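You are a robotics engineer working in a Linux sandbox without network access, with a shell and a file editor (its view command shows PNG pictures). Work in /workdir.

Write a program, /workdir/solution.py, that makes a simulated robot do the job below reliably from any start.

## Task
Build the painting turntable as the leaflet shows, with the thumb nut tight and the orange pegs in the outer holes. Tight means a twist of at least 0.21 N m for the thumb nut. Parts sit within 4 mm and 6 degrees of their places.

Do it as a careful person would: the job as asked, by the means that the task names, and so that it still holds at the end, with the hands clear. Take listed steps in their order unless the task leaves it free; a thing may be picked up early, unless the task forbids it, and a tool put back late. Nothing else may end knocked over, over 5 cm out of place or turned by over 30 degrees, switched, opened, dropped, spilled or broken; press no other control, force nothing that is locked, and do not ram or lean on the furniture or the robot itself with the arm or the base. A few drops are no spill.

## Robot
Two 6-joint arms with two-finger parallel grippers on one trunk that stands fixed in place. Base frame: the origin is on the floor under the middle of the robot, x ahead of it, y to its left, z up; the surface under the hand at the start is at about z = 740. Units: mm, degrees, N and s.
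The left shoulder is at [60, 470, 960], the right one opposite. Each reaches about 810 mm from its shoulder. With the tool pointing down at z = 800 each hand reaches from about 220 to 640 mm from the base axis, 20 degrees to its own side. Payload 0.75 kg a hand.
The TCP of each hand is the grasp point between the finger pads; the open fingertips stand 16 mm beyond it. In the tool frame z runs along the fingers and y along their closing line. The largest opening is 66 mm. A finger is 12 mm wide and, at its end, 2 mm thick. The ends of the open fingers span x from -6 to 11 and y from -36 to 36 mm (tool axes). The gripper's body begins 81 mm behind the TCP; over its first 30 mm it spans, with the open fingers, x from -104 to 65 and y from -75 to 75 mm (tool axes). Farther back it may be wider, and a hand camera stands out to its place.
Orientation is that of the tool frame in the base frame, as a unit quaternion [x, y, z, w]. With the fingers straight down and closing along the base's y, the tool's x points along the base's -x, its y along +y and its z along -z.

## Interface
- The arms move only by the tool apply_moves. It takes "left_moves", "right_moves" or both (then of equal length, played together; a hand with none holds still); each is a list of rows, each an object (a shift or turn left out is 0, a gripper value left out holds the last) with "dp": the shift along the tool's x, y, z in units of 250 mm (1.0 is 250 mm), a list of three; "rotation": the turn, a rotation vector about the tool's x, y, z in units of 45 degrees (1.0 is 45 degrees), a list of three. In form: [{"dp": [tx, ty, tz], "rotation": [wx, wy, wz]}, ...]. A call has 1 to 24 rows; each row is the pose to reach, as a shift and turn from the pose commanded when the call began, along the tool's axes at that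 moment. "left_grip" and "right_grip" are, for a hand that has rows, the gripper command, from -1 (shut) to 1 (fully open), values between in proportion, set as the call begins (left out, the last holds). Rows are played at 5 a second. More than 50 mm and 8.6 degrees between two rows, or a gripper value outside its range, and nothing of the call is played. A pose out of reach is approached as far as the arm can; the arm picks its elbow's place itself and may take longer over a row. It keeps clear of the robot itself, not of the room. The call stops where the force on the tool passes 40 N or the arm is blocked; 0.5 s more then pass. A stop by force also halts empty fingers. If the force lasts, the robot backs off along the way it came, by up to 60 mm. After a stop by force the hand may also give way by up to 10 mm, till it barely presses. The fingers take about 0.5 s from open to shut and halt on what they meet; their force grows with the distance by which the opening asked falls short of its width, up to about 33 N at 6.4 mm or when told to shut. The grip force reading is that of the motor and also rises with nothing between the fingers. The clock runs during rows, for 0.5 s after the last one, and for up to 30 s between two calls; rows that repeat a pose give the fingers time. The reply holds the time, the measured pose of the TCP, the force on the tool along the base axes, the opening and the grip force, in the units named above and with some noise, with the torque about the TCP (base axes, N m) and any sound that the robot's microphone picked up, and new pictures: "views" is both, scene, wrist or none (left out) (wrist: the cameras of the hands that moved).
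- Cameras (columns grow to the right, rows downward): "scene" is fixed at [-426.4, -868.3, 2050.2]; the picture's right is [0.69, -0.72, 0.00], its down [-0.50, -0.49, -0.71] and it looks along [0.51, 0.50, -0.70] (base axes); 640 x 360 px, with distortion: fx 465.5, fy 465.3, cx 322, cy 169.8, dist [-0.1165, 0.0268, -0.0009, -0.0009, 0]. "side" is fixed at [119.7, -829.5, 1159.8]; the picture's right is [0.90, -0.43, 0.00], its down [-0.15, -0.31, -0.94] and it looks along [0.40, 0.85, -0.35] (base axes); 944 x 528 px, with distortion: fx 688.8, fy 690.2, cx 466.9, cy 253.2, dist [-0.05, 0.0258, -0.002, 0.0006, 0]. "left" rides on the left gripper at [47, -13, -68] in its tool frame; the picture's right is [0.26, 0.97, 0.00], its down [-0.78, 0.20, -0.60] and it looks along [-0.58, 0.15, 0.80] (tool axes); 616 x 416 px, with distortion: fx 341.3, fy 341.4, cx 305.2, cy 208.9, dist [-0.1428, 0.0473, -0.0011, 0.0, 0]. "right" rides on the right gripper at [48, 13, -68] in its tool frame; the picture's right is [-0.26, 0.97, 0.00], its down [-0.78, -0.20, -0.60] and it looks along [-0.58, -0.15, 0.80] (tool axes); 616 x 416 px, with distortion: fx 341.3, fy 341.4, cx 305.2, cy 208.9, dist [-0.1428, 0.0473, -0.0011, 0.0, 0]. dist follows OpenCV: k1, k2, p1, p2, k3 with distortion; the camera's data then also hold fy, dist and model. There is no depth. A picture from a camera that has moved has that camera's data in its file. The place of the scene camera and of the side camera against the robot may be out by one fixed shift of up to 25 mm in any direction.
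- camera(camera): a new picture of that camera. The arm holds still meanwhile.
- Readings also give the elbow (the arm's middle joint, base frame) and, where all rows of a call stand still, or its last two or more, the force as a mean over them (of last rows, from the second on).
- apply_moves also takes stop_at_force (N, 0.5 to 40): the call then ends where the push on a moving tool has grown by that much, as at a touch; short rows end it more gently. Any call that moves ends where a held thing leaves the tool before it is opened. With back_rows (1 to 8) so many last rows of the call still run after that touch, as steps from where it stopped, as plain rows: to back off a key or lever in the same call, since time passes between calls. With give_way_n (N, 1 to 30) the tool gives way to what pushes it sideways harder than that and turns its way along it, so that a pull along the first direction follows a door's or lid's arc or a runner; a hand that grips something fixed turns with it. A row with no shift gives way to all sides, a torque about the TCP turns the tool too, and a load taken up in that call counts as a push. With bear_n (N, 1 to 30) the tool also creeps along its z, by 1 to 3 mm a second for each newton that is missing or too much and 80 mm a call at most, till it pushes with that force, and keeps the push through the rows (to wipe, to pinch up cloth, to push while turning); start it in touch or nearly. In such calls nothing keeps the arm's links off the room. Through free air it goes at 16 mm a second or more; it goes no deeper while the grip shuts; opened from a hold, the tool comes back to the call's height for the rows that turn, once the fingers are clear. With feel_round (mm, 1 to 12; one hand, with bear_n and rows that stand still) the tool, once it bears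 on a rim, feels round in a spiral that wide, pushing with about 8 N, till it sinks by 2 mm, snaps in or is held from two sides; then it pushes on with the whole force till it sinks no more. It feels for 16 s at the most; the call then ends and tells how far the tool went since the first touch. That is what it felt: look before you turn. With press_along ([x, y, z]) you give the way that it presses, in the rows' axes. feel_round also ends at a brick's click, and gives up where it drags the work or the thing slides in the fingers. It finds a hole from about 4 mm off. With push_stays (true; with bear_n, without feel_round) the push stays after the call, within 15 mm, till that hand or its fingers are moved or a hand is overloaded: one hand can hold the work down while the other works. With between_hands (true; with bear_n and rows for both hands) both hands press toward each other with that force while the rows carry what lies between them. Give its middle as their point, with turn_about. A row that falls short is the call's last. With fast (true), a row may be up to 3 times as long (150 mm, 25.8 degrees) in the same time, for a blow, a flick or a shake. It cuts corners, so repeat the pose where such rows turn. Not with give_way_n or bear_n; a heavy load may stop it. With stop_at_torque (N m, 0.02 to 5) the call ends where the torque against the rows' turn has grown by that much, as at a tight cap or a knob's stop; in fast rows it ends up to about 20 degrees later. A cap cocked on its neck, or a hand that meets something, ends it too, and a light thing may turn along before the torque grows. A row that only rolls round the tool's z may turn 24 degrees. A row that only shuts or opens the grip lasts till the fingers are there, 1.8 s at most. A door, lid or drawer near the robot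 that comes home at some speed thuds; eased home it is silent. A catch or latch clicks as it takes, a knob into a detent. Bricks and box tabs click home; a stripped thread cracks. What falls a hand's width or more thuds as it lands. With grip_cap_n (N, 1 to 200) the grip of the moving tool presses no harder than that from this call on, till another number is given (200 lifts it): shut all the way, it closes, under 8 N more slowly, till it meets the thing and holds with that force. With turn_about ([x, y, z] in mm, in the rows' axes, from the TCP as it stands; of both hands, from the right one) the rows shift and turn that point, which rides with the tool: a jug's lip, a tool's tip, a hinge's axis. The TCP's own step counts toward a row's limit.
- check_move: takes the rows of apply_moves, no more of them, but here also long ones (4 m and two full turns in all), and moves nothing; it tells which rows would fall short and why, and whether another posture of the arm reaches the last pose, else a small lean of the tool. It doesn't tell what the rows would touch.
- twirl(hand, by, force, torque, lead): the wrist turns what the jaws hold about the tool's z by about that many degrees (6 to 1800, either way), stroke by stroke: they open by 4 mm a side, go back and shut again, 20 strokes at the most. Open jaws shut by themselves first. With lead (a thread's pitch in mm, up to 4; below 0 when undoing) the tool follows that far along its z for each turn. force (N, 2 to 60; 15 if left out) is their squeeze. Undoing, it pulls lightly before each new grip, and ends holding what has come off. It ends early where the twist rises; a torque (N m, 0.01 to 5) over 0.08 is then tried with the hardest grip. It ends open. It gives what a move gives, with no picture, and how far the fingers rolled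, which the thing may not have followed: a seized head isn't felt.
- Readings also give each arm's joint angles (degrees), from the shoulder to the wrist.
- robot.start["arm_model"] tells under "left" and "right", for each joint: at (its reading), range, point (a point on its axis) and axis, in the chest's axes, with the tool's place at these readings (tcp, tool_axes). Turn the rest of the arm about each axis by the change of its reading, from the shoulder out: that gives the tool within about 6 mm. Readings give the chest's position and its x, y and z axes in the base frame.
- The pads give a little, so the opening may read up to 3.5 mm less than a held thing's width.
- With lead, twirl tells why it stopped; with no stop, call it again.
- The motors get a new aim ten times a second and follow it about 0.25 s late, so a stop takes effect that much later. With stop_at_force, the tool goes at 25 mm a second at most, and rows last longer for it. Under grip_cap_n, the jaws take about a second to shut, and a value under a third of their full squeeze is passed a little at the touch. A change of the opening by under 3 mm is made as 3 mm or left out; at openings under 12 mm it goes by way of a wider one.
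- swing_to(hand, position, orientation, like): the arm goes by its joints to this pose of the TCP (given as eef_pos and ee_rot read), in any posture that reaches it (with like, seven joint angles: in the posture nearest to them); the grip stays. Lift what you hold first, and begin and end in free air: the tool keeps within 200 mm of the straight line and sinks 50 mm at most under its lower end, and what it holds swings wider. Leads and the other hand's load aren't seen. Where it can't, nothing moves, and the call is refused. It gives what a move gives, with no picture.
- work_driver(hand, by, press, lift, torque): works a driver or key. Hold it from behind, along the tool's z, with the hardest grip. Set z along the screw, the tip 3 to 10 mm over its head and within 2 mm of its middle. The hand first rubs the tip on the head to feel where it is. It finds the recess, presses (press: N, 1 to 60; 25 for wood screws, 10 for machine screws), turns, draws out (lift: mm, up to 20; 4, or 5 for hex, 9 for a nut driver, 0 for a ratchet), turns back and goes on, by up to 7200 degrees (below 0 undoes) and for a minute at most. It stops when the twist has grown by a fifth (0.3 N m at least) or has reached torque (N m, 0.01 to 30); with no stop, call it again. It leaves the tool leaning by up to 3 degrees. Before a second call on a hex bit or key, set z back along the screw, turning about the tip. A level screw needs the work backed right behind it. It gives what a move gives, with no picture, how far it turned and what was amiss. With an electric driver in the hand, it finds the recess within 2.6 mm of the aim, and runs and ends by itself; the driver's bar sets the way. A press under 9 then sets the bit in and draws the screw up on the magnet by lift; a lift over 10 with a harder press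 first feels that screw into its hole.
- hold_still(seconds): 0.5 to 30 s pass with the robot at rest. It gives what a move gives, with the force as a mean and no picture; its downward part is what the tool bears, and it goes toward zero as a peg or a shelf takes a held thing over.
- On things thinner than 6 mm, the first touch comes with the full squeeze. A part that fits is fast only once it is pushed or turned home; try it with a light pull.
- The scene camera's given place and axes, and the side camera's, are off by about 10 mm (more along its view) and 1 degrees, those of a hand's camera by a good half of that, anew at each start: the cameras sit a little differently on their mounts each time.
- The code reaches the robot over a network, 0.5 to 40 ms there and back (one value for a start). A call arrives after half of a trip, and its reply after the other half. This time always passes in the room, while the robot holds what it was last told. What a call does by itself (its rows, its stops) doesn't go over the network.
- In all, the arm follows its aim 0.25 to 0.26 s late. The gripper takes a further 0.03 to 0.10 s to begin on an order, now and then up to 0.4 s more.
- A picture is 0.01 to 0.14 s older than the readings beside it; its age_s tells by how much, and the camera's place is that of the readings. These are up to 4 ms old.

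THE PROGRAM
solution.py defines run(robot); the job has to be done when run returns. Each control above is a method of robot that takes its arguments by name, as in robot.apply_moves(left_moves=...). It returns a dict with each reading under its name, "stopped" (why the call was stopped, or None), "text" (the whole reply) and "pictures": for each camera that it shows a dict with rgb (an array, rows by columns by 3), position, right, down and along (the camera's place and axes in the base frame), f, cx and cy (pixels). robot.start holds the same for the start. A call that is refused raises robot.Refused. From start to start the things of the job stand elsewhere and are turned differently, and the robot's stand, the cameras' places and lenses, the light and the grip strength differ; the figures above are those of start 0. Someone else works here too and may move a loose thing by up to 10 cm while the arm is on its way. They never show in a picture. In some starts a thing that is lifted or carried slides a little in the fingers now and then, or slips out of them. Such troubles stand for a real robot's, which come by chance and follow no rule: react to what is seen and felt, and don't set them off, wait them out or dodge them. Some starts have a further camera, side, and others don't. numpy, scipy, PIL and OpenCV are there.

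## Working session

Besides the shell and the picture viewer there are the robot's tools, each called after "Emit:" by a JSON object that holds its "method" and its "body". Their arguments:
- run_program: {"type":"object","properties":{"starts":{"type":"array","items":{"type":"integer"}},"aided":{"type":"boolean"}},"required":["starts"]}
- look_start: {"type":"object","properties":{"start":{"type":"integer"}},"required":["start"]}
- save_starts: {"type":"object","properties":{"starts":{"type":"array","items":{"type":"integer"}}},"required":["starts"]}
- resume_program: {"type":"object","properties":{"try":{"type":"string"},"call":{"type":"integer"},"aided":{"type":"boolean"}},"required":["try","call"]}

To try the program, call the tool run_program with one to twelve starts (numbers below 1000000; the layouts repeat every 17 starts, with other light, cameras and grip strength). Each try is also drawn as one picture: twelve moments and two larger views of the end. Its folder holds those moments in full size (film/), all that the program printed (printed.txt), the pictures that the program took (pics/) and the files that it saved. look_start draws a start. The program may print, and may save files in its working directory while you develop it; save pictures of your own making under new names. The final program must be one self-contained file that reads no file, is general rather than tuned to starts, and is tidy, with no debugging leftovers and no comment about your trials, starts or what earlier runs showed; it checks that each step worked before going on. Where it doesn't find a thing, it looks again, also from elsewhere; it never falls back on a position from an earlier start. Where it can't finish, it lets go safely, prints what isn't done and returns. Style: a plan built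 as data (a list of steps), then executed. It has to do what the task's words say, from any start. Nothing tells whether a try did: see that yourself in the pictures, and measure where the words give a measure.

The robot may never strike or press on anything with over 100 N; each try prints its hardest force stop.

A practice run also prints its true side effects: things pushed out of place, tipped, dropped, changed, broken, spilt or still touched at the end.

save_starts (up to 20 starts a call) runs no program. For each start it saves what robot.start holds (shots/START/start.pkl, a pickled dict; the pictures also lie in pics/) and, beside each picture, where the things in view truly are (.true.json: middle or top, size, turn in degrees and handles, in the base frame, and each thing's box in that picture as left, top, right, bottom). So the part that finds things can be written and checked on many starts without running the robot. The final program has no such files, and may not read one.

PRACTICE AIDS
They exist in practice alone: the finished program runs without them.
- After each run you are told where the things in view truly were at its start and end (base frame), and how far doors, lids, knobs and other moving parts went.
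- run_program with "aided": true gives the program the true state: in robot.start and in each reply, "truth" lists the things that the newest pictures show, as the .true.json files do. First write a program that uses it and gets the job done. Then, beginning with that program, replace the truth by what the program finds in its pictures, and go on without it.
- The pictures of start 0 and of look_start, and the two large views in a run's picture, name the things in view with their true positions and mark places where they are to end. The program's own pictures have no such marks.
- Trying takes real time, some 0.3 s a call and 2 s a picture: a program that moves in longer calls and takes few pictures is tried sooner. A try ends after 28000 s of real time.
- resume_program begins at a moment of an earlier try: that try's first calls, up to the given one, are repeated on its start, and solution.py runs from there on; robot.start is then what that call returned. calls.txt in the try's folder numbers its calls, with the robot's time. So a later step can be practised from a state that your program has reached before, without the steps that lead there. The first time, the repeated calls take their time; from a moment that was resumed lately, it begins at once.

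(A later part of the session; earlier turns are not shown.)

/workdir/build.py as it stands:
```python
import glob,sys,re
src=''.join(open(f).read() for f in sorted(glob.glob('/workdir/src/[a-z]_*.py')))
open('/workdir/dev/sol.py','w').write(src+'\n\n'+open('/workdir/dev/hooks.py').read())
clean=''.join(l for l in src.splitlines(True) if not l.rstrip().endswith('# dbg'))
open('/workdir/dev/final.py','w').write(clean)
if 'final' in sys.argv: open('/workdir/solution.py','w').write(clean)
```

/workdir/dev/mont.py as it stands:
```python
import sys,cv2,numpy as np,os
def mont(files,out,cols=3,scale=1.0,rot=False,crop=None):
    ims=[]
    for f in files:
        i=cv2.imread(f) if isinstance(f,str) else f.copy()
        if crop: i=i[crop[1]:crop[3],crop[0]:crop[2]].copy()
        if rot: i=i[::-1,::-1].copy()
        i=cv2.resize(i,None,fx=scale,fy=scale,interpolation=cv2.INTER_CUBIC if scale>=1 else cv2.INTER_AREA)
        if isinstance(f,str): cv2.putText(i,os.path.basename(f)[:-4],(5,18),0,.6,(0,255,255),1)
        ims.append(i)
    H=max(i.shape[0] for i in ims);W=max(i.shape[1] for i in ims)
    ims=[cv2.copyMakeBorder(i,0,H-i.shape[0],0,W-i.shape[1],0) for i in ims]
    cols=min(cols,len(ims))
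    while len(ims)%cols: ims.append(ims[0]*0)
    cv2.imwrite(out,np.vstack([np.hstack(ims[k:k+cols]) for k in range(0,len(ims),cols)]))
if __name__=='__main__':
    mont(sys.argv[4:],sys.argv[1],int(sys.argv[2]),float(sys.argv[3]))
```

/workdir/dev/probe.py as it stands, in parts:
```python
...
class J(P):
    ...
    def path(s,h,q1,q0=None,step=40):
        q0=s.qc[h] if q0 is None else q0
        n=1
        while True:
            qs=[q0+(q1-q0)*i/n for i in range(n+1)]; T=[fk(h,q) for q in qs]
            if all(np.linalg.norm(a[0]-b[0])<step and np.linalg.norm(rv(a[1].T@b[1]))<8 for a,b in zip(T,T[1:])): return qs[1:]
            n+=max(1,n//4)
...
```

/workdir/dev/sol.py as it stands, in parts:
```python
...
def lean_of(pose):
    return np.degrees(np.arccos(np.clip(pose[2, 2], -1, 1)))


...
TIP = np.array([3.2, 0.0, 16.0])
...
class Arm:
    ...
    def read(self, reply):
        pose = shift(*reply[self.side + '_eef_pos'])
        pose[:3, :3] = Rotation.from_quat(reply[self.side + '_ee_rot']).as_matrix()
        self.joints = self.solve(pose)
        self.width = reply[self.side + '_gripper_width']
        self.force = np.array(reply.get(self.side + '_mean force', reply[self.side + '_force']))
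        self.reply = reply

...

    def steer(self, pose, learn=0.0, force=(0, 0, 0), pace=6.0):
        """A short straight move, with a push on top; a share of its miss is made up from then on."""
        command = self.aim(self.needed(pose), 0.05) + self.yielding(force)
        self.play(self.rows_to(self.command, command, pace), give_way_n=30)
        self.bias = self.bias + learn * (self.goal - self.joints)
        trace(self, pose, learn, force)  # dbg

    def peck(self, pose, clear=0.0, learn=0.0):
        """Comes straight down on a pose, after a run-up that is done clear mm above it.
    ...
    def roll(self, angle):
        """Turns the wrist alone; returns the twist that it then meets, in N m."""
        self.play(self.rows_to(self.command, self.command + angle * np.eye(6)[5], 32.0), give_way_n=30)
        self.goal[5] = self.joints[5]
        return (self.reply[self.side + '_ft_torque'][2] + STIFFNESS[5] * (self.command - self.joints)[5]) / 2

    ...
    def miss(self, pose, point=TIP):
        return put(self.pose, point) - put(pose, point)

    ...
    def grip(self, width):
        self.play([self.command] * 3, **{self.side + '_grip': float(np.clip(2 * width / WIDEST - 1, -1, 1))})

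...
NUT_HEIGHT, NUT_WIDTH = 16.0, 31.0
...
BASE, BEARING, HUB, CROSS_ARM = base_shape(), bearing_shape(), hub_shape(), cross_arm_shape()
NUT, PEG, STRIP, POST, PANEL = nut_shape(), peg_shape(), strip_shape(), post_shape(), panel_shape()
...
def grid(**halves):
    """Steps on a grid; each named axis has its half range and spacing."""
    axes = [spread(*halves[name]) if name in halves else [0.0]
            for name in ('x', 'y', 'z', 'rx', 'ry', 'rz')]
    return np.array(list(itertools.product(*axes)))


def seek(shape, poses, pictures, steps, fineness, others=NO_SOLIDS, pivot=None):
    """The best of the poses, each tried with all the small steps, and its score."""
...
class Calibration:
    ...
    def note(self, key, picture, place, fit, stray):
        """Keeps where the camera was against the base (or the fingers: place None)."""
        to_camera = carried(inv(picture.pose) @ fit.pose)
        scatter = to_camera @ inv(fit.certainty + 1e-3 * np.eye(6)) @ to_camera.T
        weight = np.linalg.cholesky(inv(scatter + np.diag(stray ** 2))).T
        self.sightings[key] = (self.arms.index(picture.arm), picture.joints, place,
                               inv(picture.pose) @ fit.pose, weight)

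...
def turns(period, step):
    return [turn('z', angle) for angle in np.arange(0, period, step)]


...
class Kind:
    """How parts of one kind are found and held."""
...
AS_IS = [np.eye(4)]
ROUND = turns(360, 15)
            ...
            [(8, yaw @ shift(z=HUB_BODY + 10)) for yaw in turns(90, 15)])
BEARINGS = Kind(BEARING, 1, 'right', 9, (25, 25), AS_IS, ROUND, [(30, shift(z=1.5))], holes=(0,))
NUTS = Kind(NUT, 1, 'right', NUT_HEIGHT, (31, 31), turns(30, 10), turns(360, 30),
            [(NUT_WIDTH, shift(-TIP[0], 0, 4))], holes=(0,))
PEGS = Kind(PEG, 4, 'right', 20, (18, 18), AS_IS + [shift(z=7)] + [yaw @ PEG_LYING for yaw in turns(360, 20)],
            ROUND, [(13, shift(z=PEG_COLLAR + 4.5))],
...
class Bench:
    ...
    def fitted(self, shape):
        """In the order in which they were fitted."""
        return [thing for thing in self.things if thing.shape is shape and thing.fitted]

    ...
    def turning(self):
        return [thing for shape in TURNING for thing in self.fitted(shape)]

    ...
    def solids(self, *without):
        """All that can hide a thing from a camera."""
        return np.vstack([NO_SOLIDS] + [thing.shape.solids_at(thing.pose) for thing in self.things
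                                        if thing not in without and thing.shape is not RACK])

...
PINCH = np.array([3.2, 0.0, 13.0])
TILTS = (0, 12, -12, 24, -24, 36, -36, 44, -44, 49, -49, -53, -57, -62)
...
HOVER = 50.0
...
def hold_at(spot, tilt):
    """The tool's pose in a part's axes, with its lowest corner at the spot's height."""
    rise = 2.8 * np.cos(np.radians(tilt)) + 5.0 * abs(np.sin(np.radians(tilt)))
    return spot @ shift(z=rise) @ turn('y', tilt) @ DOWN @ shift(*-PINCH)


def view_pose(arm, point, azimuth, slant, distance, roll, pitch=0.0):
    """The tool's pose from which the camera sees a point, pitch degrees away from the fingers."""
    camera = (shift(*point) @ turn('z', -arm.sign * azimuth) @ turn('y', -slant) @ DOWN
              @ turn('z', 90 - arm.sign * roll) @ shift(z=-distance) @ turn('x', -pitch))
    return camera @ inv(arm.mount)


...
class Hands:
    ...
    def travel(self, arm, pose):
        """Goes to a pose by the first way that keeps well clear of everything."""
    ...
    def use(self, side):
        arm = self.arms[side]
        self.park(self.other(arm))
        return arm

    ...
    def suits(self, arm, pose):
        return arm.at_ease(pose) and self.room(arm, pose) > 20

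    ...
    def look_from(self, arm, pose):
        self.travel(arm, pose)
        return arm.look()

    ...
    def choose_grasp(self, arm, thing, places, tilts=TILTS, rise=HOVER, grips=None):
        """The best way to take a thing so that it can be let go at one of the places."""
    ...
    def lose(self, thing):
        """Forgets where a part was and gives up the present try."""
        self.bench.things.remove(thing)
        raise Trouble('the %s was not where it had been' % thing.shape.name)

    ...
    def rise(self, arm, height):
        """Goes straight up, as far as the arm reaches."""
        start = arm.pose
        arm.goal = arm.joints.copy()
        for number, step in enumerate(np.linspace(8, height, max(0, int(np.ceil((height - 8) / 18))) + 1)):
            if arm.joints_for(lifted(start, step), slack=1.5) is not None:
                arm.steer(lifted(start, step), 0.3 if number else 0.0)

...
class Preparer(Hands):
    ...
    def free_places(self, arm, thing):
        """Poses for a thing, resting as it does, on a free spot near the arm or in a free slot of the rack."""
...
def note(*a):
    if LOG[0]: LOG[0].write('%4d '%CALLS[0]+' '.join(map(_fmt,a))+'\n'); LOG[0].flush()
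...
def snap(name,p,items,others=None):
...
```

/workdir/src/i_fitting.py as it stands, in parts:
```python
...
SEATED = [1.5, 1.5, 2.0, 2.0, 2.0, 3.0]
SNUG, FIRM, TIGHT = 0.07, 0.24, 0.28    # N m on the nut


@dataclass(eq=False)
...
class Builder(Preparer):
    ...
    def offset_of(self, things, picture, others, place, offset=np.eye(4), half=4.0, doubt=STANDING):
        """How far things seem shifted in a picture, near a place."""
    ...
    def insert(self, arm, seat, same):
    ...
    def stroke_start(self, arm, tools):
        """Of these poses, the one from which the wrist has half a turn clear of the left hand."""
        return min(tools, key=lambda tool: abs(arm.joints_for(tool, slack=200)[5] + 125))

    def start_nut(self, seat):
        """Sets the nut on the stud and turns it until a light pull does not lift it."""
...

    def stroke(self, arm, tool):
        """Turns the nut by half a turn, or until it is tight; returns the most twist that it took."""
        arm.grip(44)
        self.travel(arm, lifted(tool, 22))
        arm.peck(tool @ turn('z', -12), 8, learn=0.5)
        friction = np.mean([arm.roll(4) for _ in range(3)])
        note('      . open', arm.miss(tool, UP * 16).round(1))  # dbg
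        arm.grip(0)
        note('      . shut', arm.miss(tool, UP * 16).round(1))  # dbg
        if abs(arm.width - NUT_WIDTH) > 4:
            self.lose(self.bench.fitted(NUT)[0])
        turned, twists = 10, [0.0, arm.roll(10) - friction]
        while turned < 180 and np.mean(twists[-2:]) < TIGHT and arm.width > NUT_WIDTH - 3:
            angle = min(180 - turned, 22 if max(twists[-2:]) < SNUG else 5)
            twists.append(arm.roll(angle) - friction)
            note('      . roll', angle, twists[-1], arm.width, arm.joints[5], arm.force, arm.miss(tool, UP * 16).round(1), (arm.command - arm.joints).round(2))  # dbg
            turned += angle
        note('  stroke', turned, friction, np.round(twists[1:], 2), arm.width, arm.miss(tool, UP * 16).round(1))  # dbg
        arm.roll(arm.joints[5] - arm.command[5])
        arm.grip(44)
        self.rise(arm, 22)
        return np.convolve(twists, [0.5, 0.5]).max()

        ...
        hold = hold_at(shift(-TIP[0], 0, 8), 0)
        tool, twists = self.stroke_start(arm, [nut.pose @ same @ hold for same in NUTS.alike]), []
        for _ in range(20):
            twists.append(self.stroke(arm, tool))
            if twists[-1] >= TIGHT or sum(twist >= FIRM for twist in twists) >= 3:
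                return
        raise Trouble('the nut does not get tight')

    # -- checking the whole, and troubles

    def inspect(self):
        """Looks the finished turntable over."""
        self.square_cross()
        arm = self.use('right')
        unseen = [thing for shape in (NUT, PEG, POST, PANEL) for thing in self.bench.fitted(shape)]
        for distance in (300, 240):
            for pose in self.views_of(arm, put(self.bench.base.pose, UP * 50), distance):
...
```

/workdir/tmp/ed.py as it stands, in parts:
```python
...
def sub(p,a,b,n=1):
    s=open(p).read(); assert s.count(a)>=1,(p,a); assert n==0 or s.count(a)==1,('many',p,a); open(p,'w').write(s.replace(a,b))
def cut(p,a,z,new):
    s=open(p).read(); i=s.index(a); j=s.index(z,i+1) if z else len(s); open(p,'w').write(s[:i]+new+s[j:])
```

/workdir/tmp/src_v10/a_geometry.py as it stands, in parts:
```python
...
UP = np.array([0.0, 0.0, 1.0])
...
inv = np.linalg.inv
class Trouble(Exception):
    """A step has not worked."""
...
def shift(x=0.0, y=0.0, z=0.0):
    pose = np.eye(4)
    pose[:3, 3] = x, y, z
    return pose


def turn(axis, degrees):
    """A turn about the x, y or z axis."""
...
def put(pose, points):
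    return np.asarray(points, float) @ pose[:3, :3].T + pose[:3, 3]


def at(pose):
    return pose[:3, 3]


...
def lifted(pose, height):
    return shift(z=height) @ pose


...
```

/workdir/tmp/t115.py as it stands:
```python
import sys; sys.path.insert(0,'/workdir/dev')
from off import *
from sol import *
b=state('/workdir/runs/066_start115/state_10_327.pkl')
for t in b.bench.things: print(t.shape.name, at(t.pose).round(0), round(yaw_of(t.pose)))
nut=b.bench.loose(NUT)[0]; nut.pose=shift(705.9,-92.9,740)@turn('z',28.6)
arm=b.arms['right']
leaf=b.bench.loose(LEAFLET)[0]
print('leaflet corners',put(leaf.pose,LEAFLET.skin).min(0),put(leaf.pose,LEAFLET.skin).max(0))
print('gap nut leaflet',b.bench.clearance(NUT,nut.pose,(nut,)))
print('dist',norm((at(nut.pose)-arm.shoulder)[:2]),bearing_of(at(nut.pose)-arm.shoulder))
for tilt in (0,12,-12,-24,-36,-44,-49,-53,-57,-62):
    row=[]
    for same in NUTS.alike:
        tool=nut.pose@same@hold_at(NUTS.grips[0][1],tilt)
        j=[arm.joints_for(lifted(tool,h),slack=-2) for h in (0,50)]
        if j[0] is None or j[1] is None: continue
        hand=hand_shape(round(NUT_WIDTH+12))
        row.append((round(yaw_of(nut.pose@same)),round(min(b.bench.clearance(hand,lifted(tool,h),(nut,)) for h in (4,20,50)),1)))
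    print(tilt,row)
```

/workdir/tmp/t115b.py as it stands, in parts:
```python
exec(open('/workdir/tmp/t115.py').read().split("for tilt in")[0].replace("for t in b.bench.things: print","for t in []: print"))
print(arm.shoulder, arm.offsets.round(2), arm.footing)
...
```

```bash
cd /workdir && python3 - <<'E'
import sys; sys.path.insert(0,'/workdir/tmp')
from ed import *
sub(B,'''    def steer(self, pose, learn=0.0,''','''    def learn(self, share):
        """From now on, makes up a share of what the joints miss their goal by."""
        self.bias = self.bias + share * (self.goal - self.joints)

    def steer(self, pose, learn=0.0,''')
s=open(B).read()
print(s.count("        self.bias = self.bias + learn * (self.goal - self.joints)\n"))
s=s.replace("        self.bias = self.bias + learn * (self.goal - self.joints)\n","        self.learn(learn)\n")
s=s.replace('"""A short straight move, with a push on top; a share of its miss is made up from then on."""','"""A short straight move, with a push on top."""')
open(B,'w').write(s)
cut(I,"    def stroke(self, arm, tool):","    # -- checking the whole",'''    def straddle(self, arm, tool):
        """Brings the open fingers round the nut, clear of the cross; returns the wrist's own friction."""
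        arm.grip(44)
        self.travel(arm, lifted(tool, 22))
        for _ in range(7):
            arm.peck(tool @ turn('z', -12), 8)
            friction = np.mean([arm.roll(4) for _ in range(3)])    # the hand sinks as the wrist turns
            arm.learn(0.6)
            note('    straddle', arm.miss(tool).round(1))  # dbg
            if -3 < arm.miss(tool)[2] < 1.5:
                return friction
        raise Trouble('the hand does not get to the height of the nut')

    def stroke(self, arm, tool):
        """Turns the nut by half a turn, or until it is tight; returns the most twist that it took."""
        friction = self.straddle(arm, tool)
        arm.grip(0)
        if abs(arm.width - NUT_WIDTH) > 4:
            self.lose(self.bench.fitted(NUT)[0])
        turned, twists = 10, [0.0, arm.roll(10) - friction]
        while turned < 180 and np.mean(twists[-2:]) < TIGHT and arm.width > NUT_WIDTH - 3:
            angle = min(180 - turned, 22 if max(twists[-2:]) < SNUG else 5)
            twists.append(arm.roll(angle) - friction)
            note('      . roll', angle, twists[-1], arm.width, arm.joints[5], arm.force, arm.miss(tool, UP * 16).round(1))  # dbg
            turned += angle
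        note('  stroke', turned, friction, np.round(twists[1:], 2), arm.width, arm.miss(tool, UP * 16).round(1))  # dbg
        rubbed = arm.miss(tool)[2] < 2 - NUT_GRIP    # a twist from fingertips on the cross does not count
        arm.roll(arm.joints[5] - arm.command[5])
        arm.grip(44)
        self.rise(arm, 22)
        return 0.0 if rubbed else np.convolve(twists, [0.5, 0.5]).max()

    def nut_is_down(self, arm, nut):
        """Looks from the side whether the nut lies on the cross."""
        cross, others = [thing for thing in self.bench.turning() if thing is not nut], self.bench.solids(nut)
        views = [view_pose(arm, nut.middle, azimuth, 62, 150, 0, 16) for azimuth in (60, 45, 75, 30)]
        arm.grip(WIDEST)
        for view in filter(partial(self.suits, arm), views):
            picture = self.look_from(arm, view)
            seated = self.offset_of(cross, picture, self.bench.solids(*cross), nut.pose, doubt=SEATED) @ nut.pose
            pose, _ = seek(NUT, [lifted(seated, height) for height in range(0, 9, 2)], [picture],
                           grid(x=(1, 0.5), y=(1, 0.5), z=(1, 0.5)), 1.0, others)
            note('  nut gap', put(inv(seated), at(pose)), _, azimuth_note(view))  # dbg
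            snap('nut gap', picture, [(NUT, pose)], others)  # dbg
            if put(inv(seated), at(pose))[2] < 1.8:
                return True
        return False

    def tighten_nut(self, seat):
        """A grip that slips before the nut is tight must bring it to firm three times."""
        if not self.bench.fitted(NUT):
            self.start_nut(seat)
        arm, nut = self.use('right'), self.bench.fitted(NUT)[0]
        hold = hold_at(shift(-TIP[0], 0, NUT_GRIP), 0)
        tool, twists = self.stroke_start(arm, [nut.pose @ same @ hold for same in NUTS.alike]), []
        for _ in range(20):
            twists.append(self.stroke(arm, tool))
            if twists[-1] >= TIGHT or sum(twist >= FIRM for twist in twists) >= 3:
                if self.nut_is_down(arm, nut):
                    return
                raise Trouble('the nut is hard to turn above its seat')
        raise Trouble('the nut does not get tight')

''')
sub(I,", azimuth_note(view))",")")
sub(I,"SNUG, FIRM, TIGHT = 0.07, 0.24, 0.28    # N m on the nut\n","SNUG, FIRM, TIGHT = 0.07, 0.24, 0.28    # N m on the nut\nNUT_GRIP = 8.0    # how far above the cross the fingertips turn it\n")
E
sed -n 1,25p src/a_geometry.py; cat tmp/ed.py; grep -n "def stroke" -B2 -A3 src/i_fitting.py | head -30
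```

```text
2
"""Builds the painting turntable with two arms and their hand cameras.

The hands first calibrate themselves on the white base. The base is then drawn
into the reach of both arms, each part is found, taken, measured in the hand and
set in its place in the leaflet's order, and every step is checked by sight or feel.
Lengths are in mm, angles in degrees and poses are 4 x 4 matrices.
"""
import itertools
from contextlib import suppress
from dataclasses import dataclass, replace
from functools import lru_cache

import cv2
import numpy as np
from scipy.spatial import ConvexHull
from scipy.spatial.transform import Rotation

TABLE = 740.0
WALLS = np.array([920.0, 590.0])    # the room is free up to this x and y
UP = np.array([0.0, 0.0, 1.0])
norm = np.linalg.norm
inv = np.linalg.inv


class Trouble(Exception):
A,B,C,D,E,F,G,H,I=['/workdir/src/'+n+'.py' for n in 'a_geometry b_arm c_shapes d_picture e_calibration f_finding g_handling h_building i_fitting'.split()]
J='/workdir/src/j_plan.py'
def sub(p,a,b,n=1):
    s=open(p).read(); assert s.count(a)>=1,(p,a); assert n==0 or s.count(a)==1,('many',p,a); open(p,'w').write(s.replace(a,b))
def cut(p,a,z,new):
    s=open(p).read(); i=s.index(a); j=s.index(z,i+1) if z else len(s); open(p,'w').write(s[:i]+new+s[j:])
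316-            bar.pose = axis @ turn('z', yaw_of(change)) @ inv(axis) @ bar.pose
317-
318:    def stroke_start(self, arm, tools):
319-        """Of these poses, the one from which the wrist has half a turn clear of the left hand."""
320-        return min(tools, key=lambda tool: abs(arm.joints_for(tool, slack=200)[5] + 125))
321-
--
359-        raise Trouble('the hand does not get to the height of the nut')
360-
361:    def stroke(self, arm, tool):
362-        """Turns the nut by half a turn, or until it is tight; returns the most twist that it took."""
363-        friction = self.straddle(arm, tool)
364-        arm.grip(0)
```

```bash
cd /workdir && python3 - <<'E'
import sys; sys.path.insert(0,'/workdir/tmp')
from ed import *
sub(I,"        for view in filter(partial(self.suits, arm), views):\n","        for view in [view for view in views if self.suits(arm, view)]:\n")
sub(F,"""BEARINGS = Kind(BEARING, 1, 'right', 9, (25, 25), AS_IS, ROUND, [(30, shift(z=1.5))], holes=(0,))""",
"""BEARINGS = Kind(BEARING, 1, 'right', 9, (25, 25), AS_IS, ROUND, [(30, shift(z=1.5))],
                [(29, shift(x, 0, 2)) for x in (-5, -10)], (0,))""")
sub(F,"""            [(NUT_WIDTH, shift(-TIP[0], 0, 4))], holes=(0,))""",
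"""            [(NUT_WIDTH, shift(-TIP[0], 0, 4))],
            [(NUT_WIDTH, yaw @ shift(x, 0, 8)) for x in (-7, -13) for yaw in turns(30, 10)], (0,))""")
E
python3 build.py; cat > tmp/s2.py <<'E'
arm=b.use('right'); nut=b.bench.fitted(NUT)[0]
hold = hold_at(shift(-TIP[0], 0, NUT_GRIP), 0)
tool = b.stroke_start(arm, [nut.pose @ same @ hold for same in NUTS.alike])
for i in range(14):
    t=b.stroke(arm,tool)
    if i in (2,7,9) or t>=TIGHT: note('down?',i,b.nut_is_down(arm,nut))
    if t>=TIGHT: break
E
echo '{"tries":1,"state":"/workdir/runs/066_start112/state_11_451.pkl","script":"/workdir/tmp/s2.py"}' > dev/cfg.json
```

```text
(no output)
```

Emit:
{"method": "resume_program", "body": {"try": "066_start112", "call": 451}}

```text
start 112: the program ran to its end; ended at 1420 s after 303 calls; force stops 0; side effects: spin arm is still touched; picture: runs/068_start112/film.png
truly, at the start (base frame, mm): 
truly, at the end (base frame, mm): ball bearing middle [332.0, 47.0, 773.0], turned 5.0 degrees; turntable hub middle [332.0, 46.0, 801.0], turned -169.0 degrees; cross arm middle [332.0, 47.0, 809.0], turned 103.0 degrees; cross arm middle [332.0, 46.0, 809.0], turned 12.0 degrees; canvas peg middle [356.0, -304.0, 756.0], turned -3.0 degrees; grooved post middle [370.0, 316.0, 788.0], turned -118.0 degrees; splash panel middle [586.0, 300.0, 788.0], turned 17.0 degrees; canvas peg middle [549.0, -402.0, 763.0], turned -94.0 degrees; grooved post middle [424.0, 291.0, 788.0], turned -114.0 degrees; splash panel middle [596.0, 266.0, 788.0], turned 17.0 degrees; canvas peg middle [594.0, -405.0, 763.0], turned -94.0 degrees; grooved post middle [562.0, 415.0, 788.0], turned -100.0 degrees; splash panel middle [606.0, 231.0, 788.0], turned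 17.0 degrees; canvas peg middle [675.0, -255.0, 756.0], turned -174.0 degrees; grooved post middle [621.0, 429.0, 788.0], turned -106.0 degrees; splash panel middle [617.0, 197.0, 788.0], turned 17.0 degrees
```

```bash
cd /workdir && grep "stroke\|straddle\|nut gap\|down?\|host\|TROUB" runs/068_start112/log.txt | cut -c1-190; python3 dev/mont.py tmp/m.png 3 0.4 $(ls runs/068_start112/snaps/*nut_gap.jpg | sed -n '1,4p;9p;$p')
```

```text
 457     straddle [ 1.  -1.1 -0.8]
 467   stroke 180 0.05 [0.05 0.05 0.05 0.04 0.03 0.01 0.05 0.03 0.07] 29.90 [-0.8 -0.5 -1.7]
 477     straddle [-1.  -2.3 -7.3]
 481     straddle [-1.6  1.  -2.5]
 491   stroke 180 0.04 [ 0.03  0.01  0.02  0.01  0.04 -0.    0.05  0.01  0.04] 29.90 [ 0.4 -0.3 -4.3]
 501     straddle [ 2.4 -1.  -3. ]
 505     straddle [ 1.3 -0.6  2.9]
 509     straddle [-1.4 -0.3 -1.1]
 519   stroke 180 0.04 [0.06 0.04 0.03 0.01 0.06 0.02 0.05 0.07 0.03] 30.30 [ 0.8 -0.3 -0.9]
 526   host right hub [(331.5 48.4 777.0 y102.6 l1.0) m0.90 s0.68 t1.00] change [ 0.27  0.27  0.   -0.95 -0.1  -0.64]
 526   nut gap [ 0.19 -1.07  5.01] 0.96
 528   host right hub [(331.0 48.3 777.3 y103.0 l0.8) m0.89 s0.73 t1.00] change [-0.07  0.03  0.3  -0.75  0.15 -0.23]
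 528   nut gap [ 0.91 -0.2   5.01] 0.96
 530   host right hub [(332.1 48.5 777.0 y102.5 l0.9) m0.89 s0.69 t1.00] change [ 0.73  0.29  0.01 -0.87 -0.24 -0.73]
 530   nut gap [-0.3  -0.98  5.  ] 0.99
 530 down? 2 False
 537     straddle [ 2.2 -0.1  4.9]
 541     straddle [-0.3  0.6  2.4]
 545     straddle [-0.2 -2.1 -5. ]
 549     straddle [0.2 0.3 1.4]
 559   stroke 180 0.06 [0.03 0.02 0.02 0.02 0.   0.   0.02 0.02 0.03] 30.30 [0.4 0.4 0.6]
 569     straddle [1.1 0.  0.9]
 579   stroke 180 0.07 [-0.01  0.03  0.03  0.04  0.02  0.05  0.02  0.02  0.01] 30.30 [ 0.3 -0.2  0.1]
 589     straddle [0.4 0.2 1.3]
 599   stroke 180 0.06 [0.05 0.06 0.04 0.05 0.04 0.03 0.05 0.03 0.03] 30.30 [ 0.2 -0.7  0.7]
 609     straddle [0.6 0.3 0.2]
 619   stroke 180 0.06 [0.04 0.05 0.03 0.05 0.06 0.06 0.01 0.03 0.05] 30.30 [ 0.1 -0.3 -0.2]
 629     straddle [-2.5 -1.8 -7.2]
 633     straddle [ 0.2 -1.2 -7.4]
 637     straddle [0.  0.7 0.7]
 647   stroke 180 0.05 [0.03 0.01 0.02 0.   0.03 0.02 0.04 0.01 0.02] 30.60 [ 0.6 -0.2 -0.2]
 654   host right hub [(331.2 48.2 777.3 y102.4 l0.9) m0.88 s0.66 t1.00] change [ 0.13 -0.    0.34 -0.86  0.13 -0.78]
 654   nut gap [-0.24 -0.97  2.  ] 0.97
 656   host right hub [(331.3 48.6 777.1 y102.9 l0.8) m0.90 s0.72 t1.00] change [ 0.44  0.23  0.13 -0.6   0.47 -0.37]
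 656   nut gap [ 0.85 -0.69  1.51] 0.91
 656 down? 7 True
 662     straddle [-0.   0.5  3.9]
 666     straddle [-0.1 -0.6  1.3]
 678   stroke 180 0.03 [ 0.05  0.03  0.02  0.02  0.03  0.08 -0.03 -0.    0.04  0.05  0.04] 30.60 [ 0.5 -0.4  0.3]
 688     straddle [-1.5 -1.6 -2.7]
 700   stroke 180 0.03 [0.04 0.05 0.06 0.06 0.05 0.02 0.08 0.03 0.04 0.04 0.05] 30.60 [ 0.2 -0.2 -4.2]
 707   host right hub [(331.6 48.5 777.2 y102.3 l1.0) m0.90 s0.72 t1.00] change [ 0.43  0.44  0.23 -1.02  0.03 -0.95]
 707   nut gap [-0.22 -0.97  0.5 ] 0.96
 707 down? 9 True
 714     straddle [ 1.9  0.2 -3.7]
 718     straddle [-0.3 -0.9 -0.1]
 731   stroke 180 0.04 [0.04 0.01 0.04 0.04 0.05 0.03 0.07 0.07 0.09 0.08 0.12 0.1 ] 30.80 [ 0.8 -0.3 -0.9]
 741     straddle [ 0.6 -0.2  1.3]
 746   stroke 25 0.03 [0.18 0.22 0.25 0.36] 30.80 [ 0.6 -0.1  1.2]
 754   host right hub [(331.8 48.6 776.9 y102.3 l0.7) m0.87 s0.77 t1.00] change [ 0.66  0.3  -0.03 -0.67  0.06 -0.96]
 754   nut gap [ 0.76 -1.19  0.01] 0.94
 754 down? 11 True
```

View /workdir/tmp/m.png

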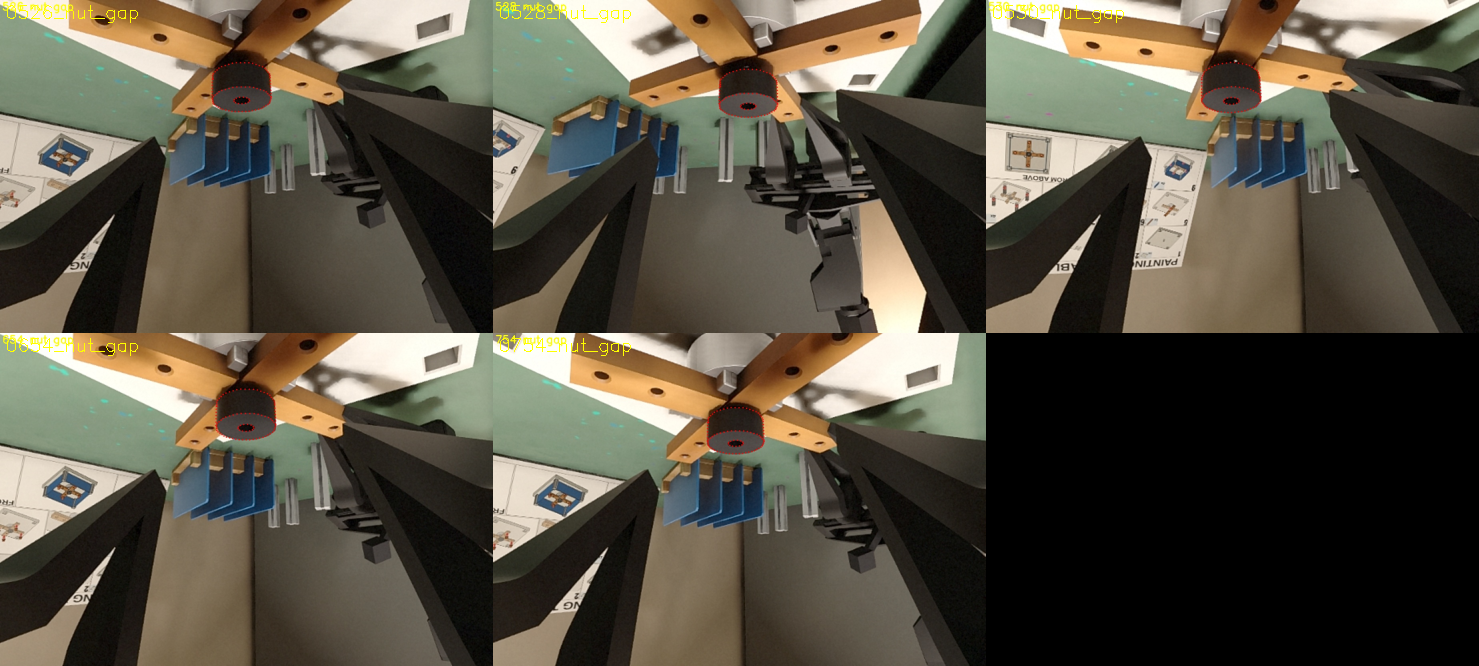

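```bash
cd /workdir && python3 - <<'E'
import sys; sys.path.insert(0,'/workdir/tmp')
from ed import *
sub(I,"at(pose))[2] < 1.8:","at(pose))[2] < 1.3:")
sub(I,"        for _ in range(7):\n            arm.peck(tool @ turn('z', -12), 8)","        for _ in range(10):\n            arm.peck(tool @ turn('z', -12), 8)")
E
python3 build.py; cat > tmp/t115c.py <<'E'
exec(open('/workdir/tmp/t115.py').read().split("for tilt in")[0].replace("for t in b.bench.things: print","for t in []: print"))
import time
spots=b.free_places(arm,nut)[::2]
for r in (730,738,744,748,751,754):
    nut.pose=shift(60,-470,740)@turn('z',30.3)@shift(r)@turn('z',-2)
    t=time.time()
    g=b.choose_grasp(arm,nut,spots,TILTS,HOVER,NUTS.grips); f=b.choose_grasp(arm,nut,spots,TILTS,HOVER,NUTS.far_grips)
    print(r,g and round(g.cost,1),f and (round(f.cost,1),put(inv(nut.pose)@f.tool,PINCH).round(1),round(lean_of(f.tool)),f.opening),round(time.time()-t,1))
E
python3 tmp/t115c.py; echo '{"tries":4,"state":"/workdir/runs/066_start115/state_10_327.pkl","last":14}' > dev/cfg.json
```

```text
leaflet corners [ 738.18 -187.74  744.85] [ 888.58  232.94 1004.96]
gap nut leaflet 14.760716243443687
dist 747.9246085000814 30.277942724340342
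730 19.6 (np.float64(15.4), array([-12.8,  -2.3,  13.6]), 131, 53) 7.6
738 None (np.float64(18.6), array([-12.8,  -2.3,  13.6]), 131, 53) 5.3
744 None (np.float64(22.4), array([-13. ,   0. ,  13.6]), 131, 53) 2.5
748 None (np.float64(27.3), array([-13. ,   0. ,  13.7]), 127, 53) 1.0
751 None None 0.3
754 None None 0.2
```

Emit:
{"method": "resume_program", "body": {"try": "066_start115", "call": 327}}

```text
start 115: the program ran to its end; ended at 861 s after 68 calls; force stops 0; side effects: none; picture: runs/069_start115/film.png
truly, at the start (base frame, mm): ball bearing middle [632.0, -272.0, 744.0], turned -168.0 degrees; turntable hub middle [331.0, -176.0, 764.0], turned -155.0 degrees; cross arm middle [501.0, -176.0, 746.0], turned 166.0 degrees; cross arm middle [571.0, -327.0, 746.0], turned 6.0 degrees; canvas peg middle [422.0, -450.0, 756.0], turned 109.0 degrees; grooved post middle [516.0, 436.0, 788.0], turned -107.0 degrees; splash panel middle [468.0, 295.0, 788.0], turned -9.0 degrees; canvas peg middle [539.0, -415.0, 763.0], turned -81.0 degrees; grooved post middle [598.0, 271.0, 788.0], turned -82.0 degrees; splash panel middle [463.0, 260.0, 788.0], turned -9.0 degrees; canvas peg middle [627.0, -155.0, 756.0], turned -114.0 degrees; grooved post middle [553.0, 362.0, 788.0], turned -80.0 degrees; splash panel middle [457.0, 224.0, 788.0], turned -9.0 degrees; canvas peg middle [643.0, -349.0, 749.0], turned 11.0 degrees; grooved post middle [793.0, 334.0, 788.0], turned -52.0 degrees; splash panel middle [452.0, 189.0, 788.0], turned -9.0 degrees
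truly, at the end (base frame, mm): ball bearing middle [332.0, 47.0, 772.0], turned -104.0 degrees; turntable hub middle [332.0, 47.0, 801.0], turned -79.0 degrees; cross arm middle [332.0, 47.0, 809.0], turned -79.0 degrees; cross arm middle [332.0, 47.0, 809.0], turned 11.0 degrees; canvas peg middle [422.0, -450.0, 756.0], turned 109.0 degrees; grooved post middle [516.0, 436.0, 788.0], turned -107.0 degrees; splash panel middle [468.0, 295.0, 788.0], turned -9.0 degrees; canvas peg middle [539.0, -415.0, 763.0], turned -81.0 degrees; grooved post middle [598.0, 271.0, 788.0], turned -82.0 degrees; splash panel middle [463.0, 260.0, 788.0], turned -9.0 degrees; canvas peg middle [627.0, -155.0, 756.0], turned -114.0 degrees; grooved post middle [553.0, 362.0, 788.0], turned -80.0 degrees; splash panel middle [457.0, 224.0, 788.0], turned -9.0 degrees; canvas peg middle [643.0, -349.0, 749.0], turned 11.0 degrees; grooved post middle [793.0, 334.0, 788.0], turned -52.0 degrees; splash panel middle [452.0, 189.0, 788.0], turned -9.0 degrees
Trouble in the step "start the thumb nut": the thumb nut was not where it had been
Trouble in the step "start the thumb nut": the thumb nut was not where it had been
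Trouble in the step "start the thumb nut": there is no way to take the thumb nut
Trouble in the step "start the thumb nut": there is no way to take the thumb nut
failed in step 10
```

```bash
cd /workdir && grep -v "^  File\|^    [a-z~^]\|^$" runs/069_start115/log.txt | cut -c1-200 | sed -n 1,60p; ls runs/069_start115/snaps | grep jpg
```

```text
 327 === step 10 start the thumb nut wall 0 cpu 1
 327   grasp thumb nut (685.2 -142.2 740.0 y44.1 l0.0) tool (675.6 -144.6 761.1 y-165.9 l136.0) cost 12.04 opening 53
 328   travel right 1 3.60 20.40
 329   lag right [-10.4  -2.8 -19.2]
 330   see thumb nut [(690.4 -132.7 739.6 y47.3 l0.0) m0.44 s0.77 t0.24] moved [ 5.2  9.5 -0.4]
 330 TROUBLE start the thumb nut the thumb nut was not where it had been Traceback (most recent call last):
sol.Trouble: the thumb nut was not where it had been
 331       . r z779.4 e [ 0.7 -0.3  0.4] r [-0. -0. -0.] dq [-0.07  0.04 -0.17  0.25  0.08 -0.31] tr [ 0.1 -0.2  0.2 -0.2 -0.1  0.3] F [-1. -2.  0.] hold 
 333       . r z788.0 e [ 0.7 -1.5 -3.6] r [ 0.2  0.2 -0.3] dq [-0.18  0.41 -0.11  0.02 -0.24  0.29] tr [ 0.2 -1.3  0.4  0.   0.3 -0.4] F [ 8.  6. -5.] hold 
 334       . r z798.6 e [ 1.  -1.  -3.7] r [ 0.3 -0.1 -0.2] dq [-0.16  0.42  0.04 -0.53 -0.62  0.86] tr [ 0.2 -1.3  0.2  0.6  0.7 -1. ] F [ 7.  5. -4.]  
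 334   travel right 2 5.00 19.40
 335   lag right [-0.8 -3.8  1.3]
 336   travel right 1 5.00 25.00
 337   lag right [-0.1 -2.7  0.9]
 338   travel right 1 5.00 25.00
 339   lag right [-1.8  0.1  0.3]
 340   travel right 1 5.00 25.00
 341   lag right [-7.  -3.7 -1.8]
 342   travel right 1 5.00 25.00
 343   lag right [-2.9 -1.6 -3.4]
 344   travel right 1 5.00 25.00
 345   lag right [-1.2  1.4 -0.2]
 346   travel right 1 5.00 25.00
 347   lag right [-0.5 -1.4  0.5]
 348   find thumb nut [(706.3 -93.4 740.0 y48.6 l0.0) m0.88 s1.00 t0.90]
 348   grasp thumb nut (706.3 -93.4 740.0 y48.6 l0.0) tool (687.5 -103.7 764.1 y-151.4 l127.0) cost 27.46 opening 53
 349   travel right 1 5.00 25.00
 350   lag right [ 1.8 -2.7 -1.5]
 351   see thumb nut [(707.0 -93.4 740.8 y46.4 l0.0) m0.86 s0.79 t0.89] moved [ 0.7 -0.   0.8]
 352       . r z775.2 e [2.1 0.1 2.6] r [ 0.3 -0.2  0.1] dq [-0.16  0.06 -0.49  1.47 -0.01 -1.47] tr [ 0.3  0.3  0.2 -1.4  0.1  1.3] F [-4. -3.  3.]  
 353       . r z775.2 e [ 0.6 -2.8 -1.7] r [-0.4  0.2 -0.2] dq [-0.15  0.08 -0.03 -0.4   0.34  0.19] tr [ 0.5  0.2  0.2 -0.8 -0.2  1. ] F [-6. -5.  3.]  
 354       . r z775.2 e [ 0.9 -0.9 -0.8] r [ 0.   0.4 -0.1] dq [-0.14  0.28 -0.64  1.72  0.64 -1.56] tr [ 0.5 -0.   0.8 -2.7 -0.7  2.6] F [-6. -5.  3.]  
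 355       . r z775.2 e [ 0.1 -0.9 -0.5] r [-0.   0.1 -0.2] dq [-0.04 -0.01  0.08 -0.46  0.01  0.55] tr [ 0.5  0.1  0.4 -1.4 -0.4  1.3] F [-7. -6.  4.]  
 356   see thumb nut [(706.1 -93.8 741.4 y47.6 l0.0) m0.81 s1.00 t0.96] moved [-0.9 -0.4  0.6]
 358       . r z765.5 e [-0.4 -0.3 -0.7] r [-0.3 -0.   0.2] dq [-0.    0.01  0.06  0.07  0.06 -0.38] tr [ 0.5  0.1  0.4 -1.7 -0.5  2. ] F [-6. -5.  3.] hold 
 359   shut 0.00 20.00 error [-0.82  0.04 -0.09 -0.01 -0.13  0.31]
 361       . r z773.2 e [-0.7  0.  -2.5] r [-0.2  0.5  0.1] dq [-0.01  0.27 -0.35  1.4   0.53 -1.39] tr [ 0.5 -1.5  1.3 -3.  -0.8  2.8] F [ 7.  6. -5.] hold 
 362       . r z789.2 e [-0.7  0.2 -2. ] r [-0.2  0.5  0.1] dq [ 0.01  0.22 -0.36  1.15  0.59 -1.12] tr [ 0.5 -1.5  1.3 -2.7 -0.8  2.6] F [ 8.  6. -4.]  
 363       . r z805.2 e [-1.3  0.2 -1.4] r [-0.1  0.2  0.2] dq [ 0.   -0.06  0.3   0.82 -0.11 -0.91] tr [ 0.5 -1.3  0.8 -2.7 -0.3  2.7] F [10.  7. -5.]  
 363 TROUBLE start the thumb nut the thumb nut was not where it had been Traceback (most recent call last):
sol.Trouble: the thumb nut was not where it had been
 364       . r z803.8 e [-0.6 -0.2 -1. ] r [-0.4 -0.   0.3] dq [ 0.    0.    0.09  0.19  0.09 -0.66] tr [ 0.4 -0.6  0.7 -2.4 -0.6  2.8] F [ 0.  0. -2.] hold 
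 366       . r z811.0 e [-0.3 -0.3 -0.2] r [0.  0.  0.1] dq [-0.06 -0.1   0.25  0.61 -0.21 -0.67] tr [ 0.4 -1.2  0.8 -2.8 -0.2  2.7] F [ 9.  6. -5.] hold 
 367       . r z814.1 e [-0.2 -0.5 -0.6] r [0.  0.1 0.1] dq [-0.1  -0.03  0.14  0.9  -0.09 -0.97] tr [ 0.5 -1.3  0.9 -3.1 -0.3  3. ] F [ 7.  6. -4.]  
 367   travel right 1 5.00 25.00
 368   lag right [ 0.5 -5.6  4.3]
 369   travel right 1 5.00 25.00
 370   lag right [ 2.9 -7.6  7.3]
 371   travel right 1 5.00 25.00
 372   lag right [ 0.8  4.1 -2.5]
 373   travel right 1 5.00 25.00
 374   lag right [ -3.1   1.3 -13.6]
 375   travel right 1 5.00 25.00
 376   lag right [-0.7  3.1  1.5]
 377   travel right 1 5.00 25.00
 378   lag right [-3.1  3.2  0.6]
 379   travel right 1 5.00 25.00
 380   lag right [ 2.4  2.1 -0.3]
 381   find thumb nut [(720.1 -75.2 740.0 y48.0 l0.0) m0.85 s1.00 t0.93]
 381 TROUBLE start the thumb nut there is no way to take the thumb nut Traceback (most recent call last):
0330_see_thumb_nut.jpg
0351_see_thumb_nut.jpg
0356_see_thumb_nut.jpg
```

```bash
cd /workdir && python3 - <<'E'
import glob,re,collections,math
d=collections.defaultdict(set)
for f in sorted(glob.glob('runs/0[4-6][0-9]_*/log.txt')):
    lay=int(f.split('start')[1].split('/')[0])%17
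    seen=set()
    for l in open(f):
        m=re.match(r' *\d+ thing (.*) \((\S+) (\S+) (\S+) ',l)
        if m:
            n=m[1]; x,y=float(m[2]),float(m[3])
            if n in('base','robot stand','leaflet','rack','panel'): continue
            r=min(math.hypot(x-60,y-470),math.hypot(x-60,y+470))
            d[n].add((round(r/4)*4,lay))
for n,v in d.items():
    best={}
    for r,l in v: best[l]=max(best.get(l,0),r)
    print(n,sorted(((r,l) for l,r in best.items()),reverse=True)[:8])
E
grep -h -A22 "was not where it had been Trace" runs/0[4-6][0-9]_*/log.txt | grep -c . ; for f in runs/0[4-6][0-9]_*/log.txt; do grep -B4 -A60 "was not where it had been Trace" $f | grep "  grasp \|  find " | head -2 | cut -c1-75 | tr '\n' '|'; [ $(grep -c "was not where it had been Trace" $f) -gt 0 ] && echo " $f"; done; grep -n "def bearing_shape" -A14 src/c_shapes.py; sed -n 112,128p src/c_shapes.py
```

```text
post [(764, 15), (752, 3), (744, 14), (744, 13), (712, 7), (708, 16), (708, 0), (684, 12)]
peg strip [(568, 2), (536, 15), (524, 16), (524, 7), (524, 5), (520, 11), (520, 10), (508, 14)]
cross arm [(716, 16), (684, 6), (652, 15), (644, 5), (636, 8), (608, 9), (608, 7), (580, 12)]
hub [(740, 10), (552, 4), (528, 12), (520, 3), (516, 16), (516, 2), (496, 8), (476, 6)]
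bearing [(608, 13), (576, 2), (568, 7), (560, 6), (528, 8), (516, 12), (516, 5), (484, 14)]
thumb nut [(716, 9), (712, 16), (708, 13), (696, 12), (688, 5), (680, 15), (672, 8), (664, 6)]
peg [(736, 7), (728, 11), (724, 2), (716, 9), (708, 15), (708, 4), (668, 0), (664, 6)]
688
 447   find panel [(483.4 237.4 749.9 y10.5 l0.0) m0.87 s0.76 t0.41]| 451   grasp panel (483.4 237.4 749.9 y10.5 l0.0) tool (485.8 237.8 823.7 y| runs/042_start5/log.txt
 763   find peg [(359.3 -230.9 751.3 y-9.9 l98.5) m0.59 s1.00 t0.59]| 766   grasp peg (359.3 -230.9 751.3 y-9.9 l98.5) tool (327.4 -222.1 758.3 | runs/044_start5/log.txt
  68   grasp hub (303.9 -74.8 740.0 y32.4 l0.0) tool (305.0 -72.7 765.8 y-1|  89   find hub [(255.6 -122.1 740.0 y41.9 l0.0) m0.88 s1.00 t0.98]| runs/045_start11/log.txt
 221   grasp bearing (269.8 -175.3 739.2 y-150.0 l0.0) tool (274.0 -171.1 7| 242   find bearing [(247.4 -88.6 740.0 y-0.0 l0.0) m0.99 s1.00 t0.64]| runs/048_start5/log.txt
 590   grasp peg (356.6 -301.4 740.0 y-0.0 l0.0) tool (363.7 -297.3 775.7 y| 611   find peg [(415.0 -230.6 751.3 y50.7 l98.5) m0.82 s1.00 t0.42]| runs/053_start44/log.txt
 170   grasp bearing (634.0 -270.1 740.0 y0.0 l0.0) tool (634.4 -270.0 758.| 191   find bearing [(684.1 -253.0 740.0 y-0.0 l0.0) m0.86 s1.00 t0.99]| runs/053_start47/log.txt
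 784   grasp post (456.9 377.0 740.0 y-1.5 l0.0) tool (456.8 371.9 828.6 y-| 801   find post [(455.9 444.8 740.0 y23.5 l0.0) m0.26 s1.00 t0.55]| runs/055_start49/log.txt
 340   find thumb nut [(683.4 -241.3 740.0 y-4.0 l0.0) m0.89 s1.00 t0.73]| 340   grasp thumb nut (683.4 -241.3 740.0 y-4.0 l0.0) tool (678.4 -243.7 7| runs/056_start57/log.txt
 804   grasp peg (676.5 -251.7 740.0 y0.0 l0.0) tool (674.2 -252.3 778.3 y-| 827   find peg [(659.0 -164.6 751.3 y101.2 l98.5) m0.88 s1.00 t0.68]| runs/060_start61/log.txt
  68   grasp bearing (395.0 14.1 740.0 y0.0 l0.0) tool (389.2 14.1 757.3 y0|  93   find bearing [(358.2 -68.6 740.0 y0.0 l0.0) m0.85 s1.00 t1.00]| runs/060_start75/log.txt
 804   grasp peg (676.5 -251.7 740.0 y0.0 l0.0) tool (674.2 -252.3 778.3 y-| 827   find peg [(659.1 -164.8 751.3 y101.1 l98.5) m0.87 s1.00 t0.67]| runs/061_start61/log.txt
 955   find post [(349.7 528.2 740.0 y-0.7 l0.0) m0.07 s0.96 t0.91]| 955   find post [(610.2 528.2 740.0 y-1.2 l0.0) m0.06 s0.98 t0.89]| runs/062_start88/log.txt
  68   grasp bearing (396.4 77.3 740.0 y0.0 l0.0) tool (389.3 73.2 756.7 y3|  94   find bearing [(301.9 47.3 740.0 y-0.0 l0.0) m0.98 s1.00 t0.78]| runs/062_start90/log.txt
  70   grasp hub (330.3 -82.6 740.0 y17.9 l0.0) tool (333.4 -81.6 765.8 y-1|  93   find hub [(384.1 -153.4 740.0 y18.1 l0.0) m0.87 s1.00 t1.00]| runs/062_start94/log.txt
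 266   grasp cross arm (484.1 -215.0 740.0 y1.7 l0.0) tool (453.3 -215.9 75| 289   find cross arm [(464.7 -155.8 740.0 y177.1 l0.0) m0.91 s1.00 t1.00]| runs/066_start106/log.txt
 327   grasp thumb nut (685.2 -142.2 740.0 y44.1 l0.0) tool (675.6 -144.6 7| 348   find thumb nut [(705.9 -92.9 740.0 y28.6 l0.0) m0.86 s1.00 t0.86]| runs/066_start115/log.txt
 448   grasp cross arm (563.3 -330.8 752.0 y-2.4 l180.0) tool (532.5 -329.5| 471   find cross arm [(553.2 -261.6 752.0 y-0.1 l180.0) m0.92 s1.00 t0.99]| runs/066_start118/log.txt
 813   find peg [(721.8 -228.3 740.0 y19.9 l0.0) m0.85 s1.00 t0.78]| 816   grasp peg (721.8 -228.3 740.0 y19.9 l0.0) tool (717.0 -230.1 778.1 y| runs/066_start126/log.txt
 327   grasp thumb nut (685.2 -142.2 740.0 y44.1 l0.0) tool (675.6 -144.6 7| 348   find thumb nut [(706.3 -93.4 740.0 y48.6 l0.0) m0.88 s1.00 t0.90]| runs/069_start115/log.txt
139:def bearing_shape():
140-    shape = Shape('bearing', 'red')
141-    shape.drum(15, (0, 9), top=0.5, sides=0.2, bottom=0.2)
142-    shape.circle(12.5, 9)
143-    shape.circle(8, 9)
144-    shape.paint(ring(10.3, 9, 20))
145-    return shape
146-
147-
148-def hub_shape():
149-    shape = Shape('hub', 'grey', 2.5)
150-    shape.drum(29, (0, HUB_BODY), sides=0.2, bottom=0.2)
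151-    shape.spacing = 2.0
152-    shape.drum(4, (HUB_BODY, HUB_HEIGHT), top=0.3, sides=0.7, bottom=0.5)
153-    for x, y in itertools.product((-16, 16), repeat=2):
        """How near these points, given in its own axes, come to it; FAR at the most."""
        near = np.all((points > self.skin.min(0) - FAR) & (points < self.skin.max(0) + FAR), axis=1)
        return min(distance_to(self.solids, points[near]).min(), FAR) if near.any() else FAR


BASE_HEIGHT, SOCKETS, PIN_HEIGHT, PIN_WIDTH = 28.0, 100.0, 29.0, 9.8
BEARING_HEIGHT, HUB_BODY, HUB_HEIGHT = 9.0, 26.0, 48.0
ARM_HEIGHT, ARM_WIDTH, OUTER_HOLE = 12.0, 22.0, 72.0
PEG_PIN, PEG_COLLAR, PEG_HEIGHT = 10.0, 16.0, 33.0
NUT_HEIGHT, NUT_WIDTH = 16.0, 31.0
POST_HEIGHT = 96.0
PANEL_HALF, PANEL_HEIGHT = 94.0, 80.0
STRIP_HEIGHT = 17.0
RACK_FLOOR, SLOT_DEPTH = 8.0, 20.0


def base_shape():
```

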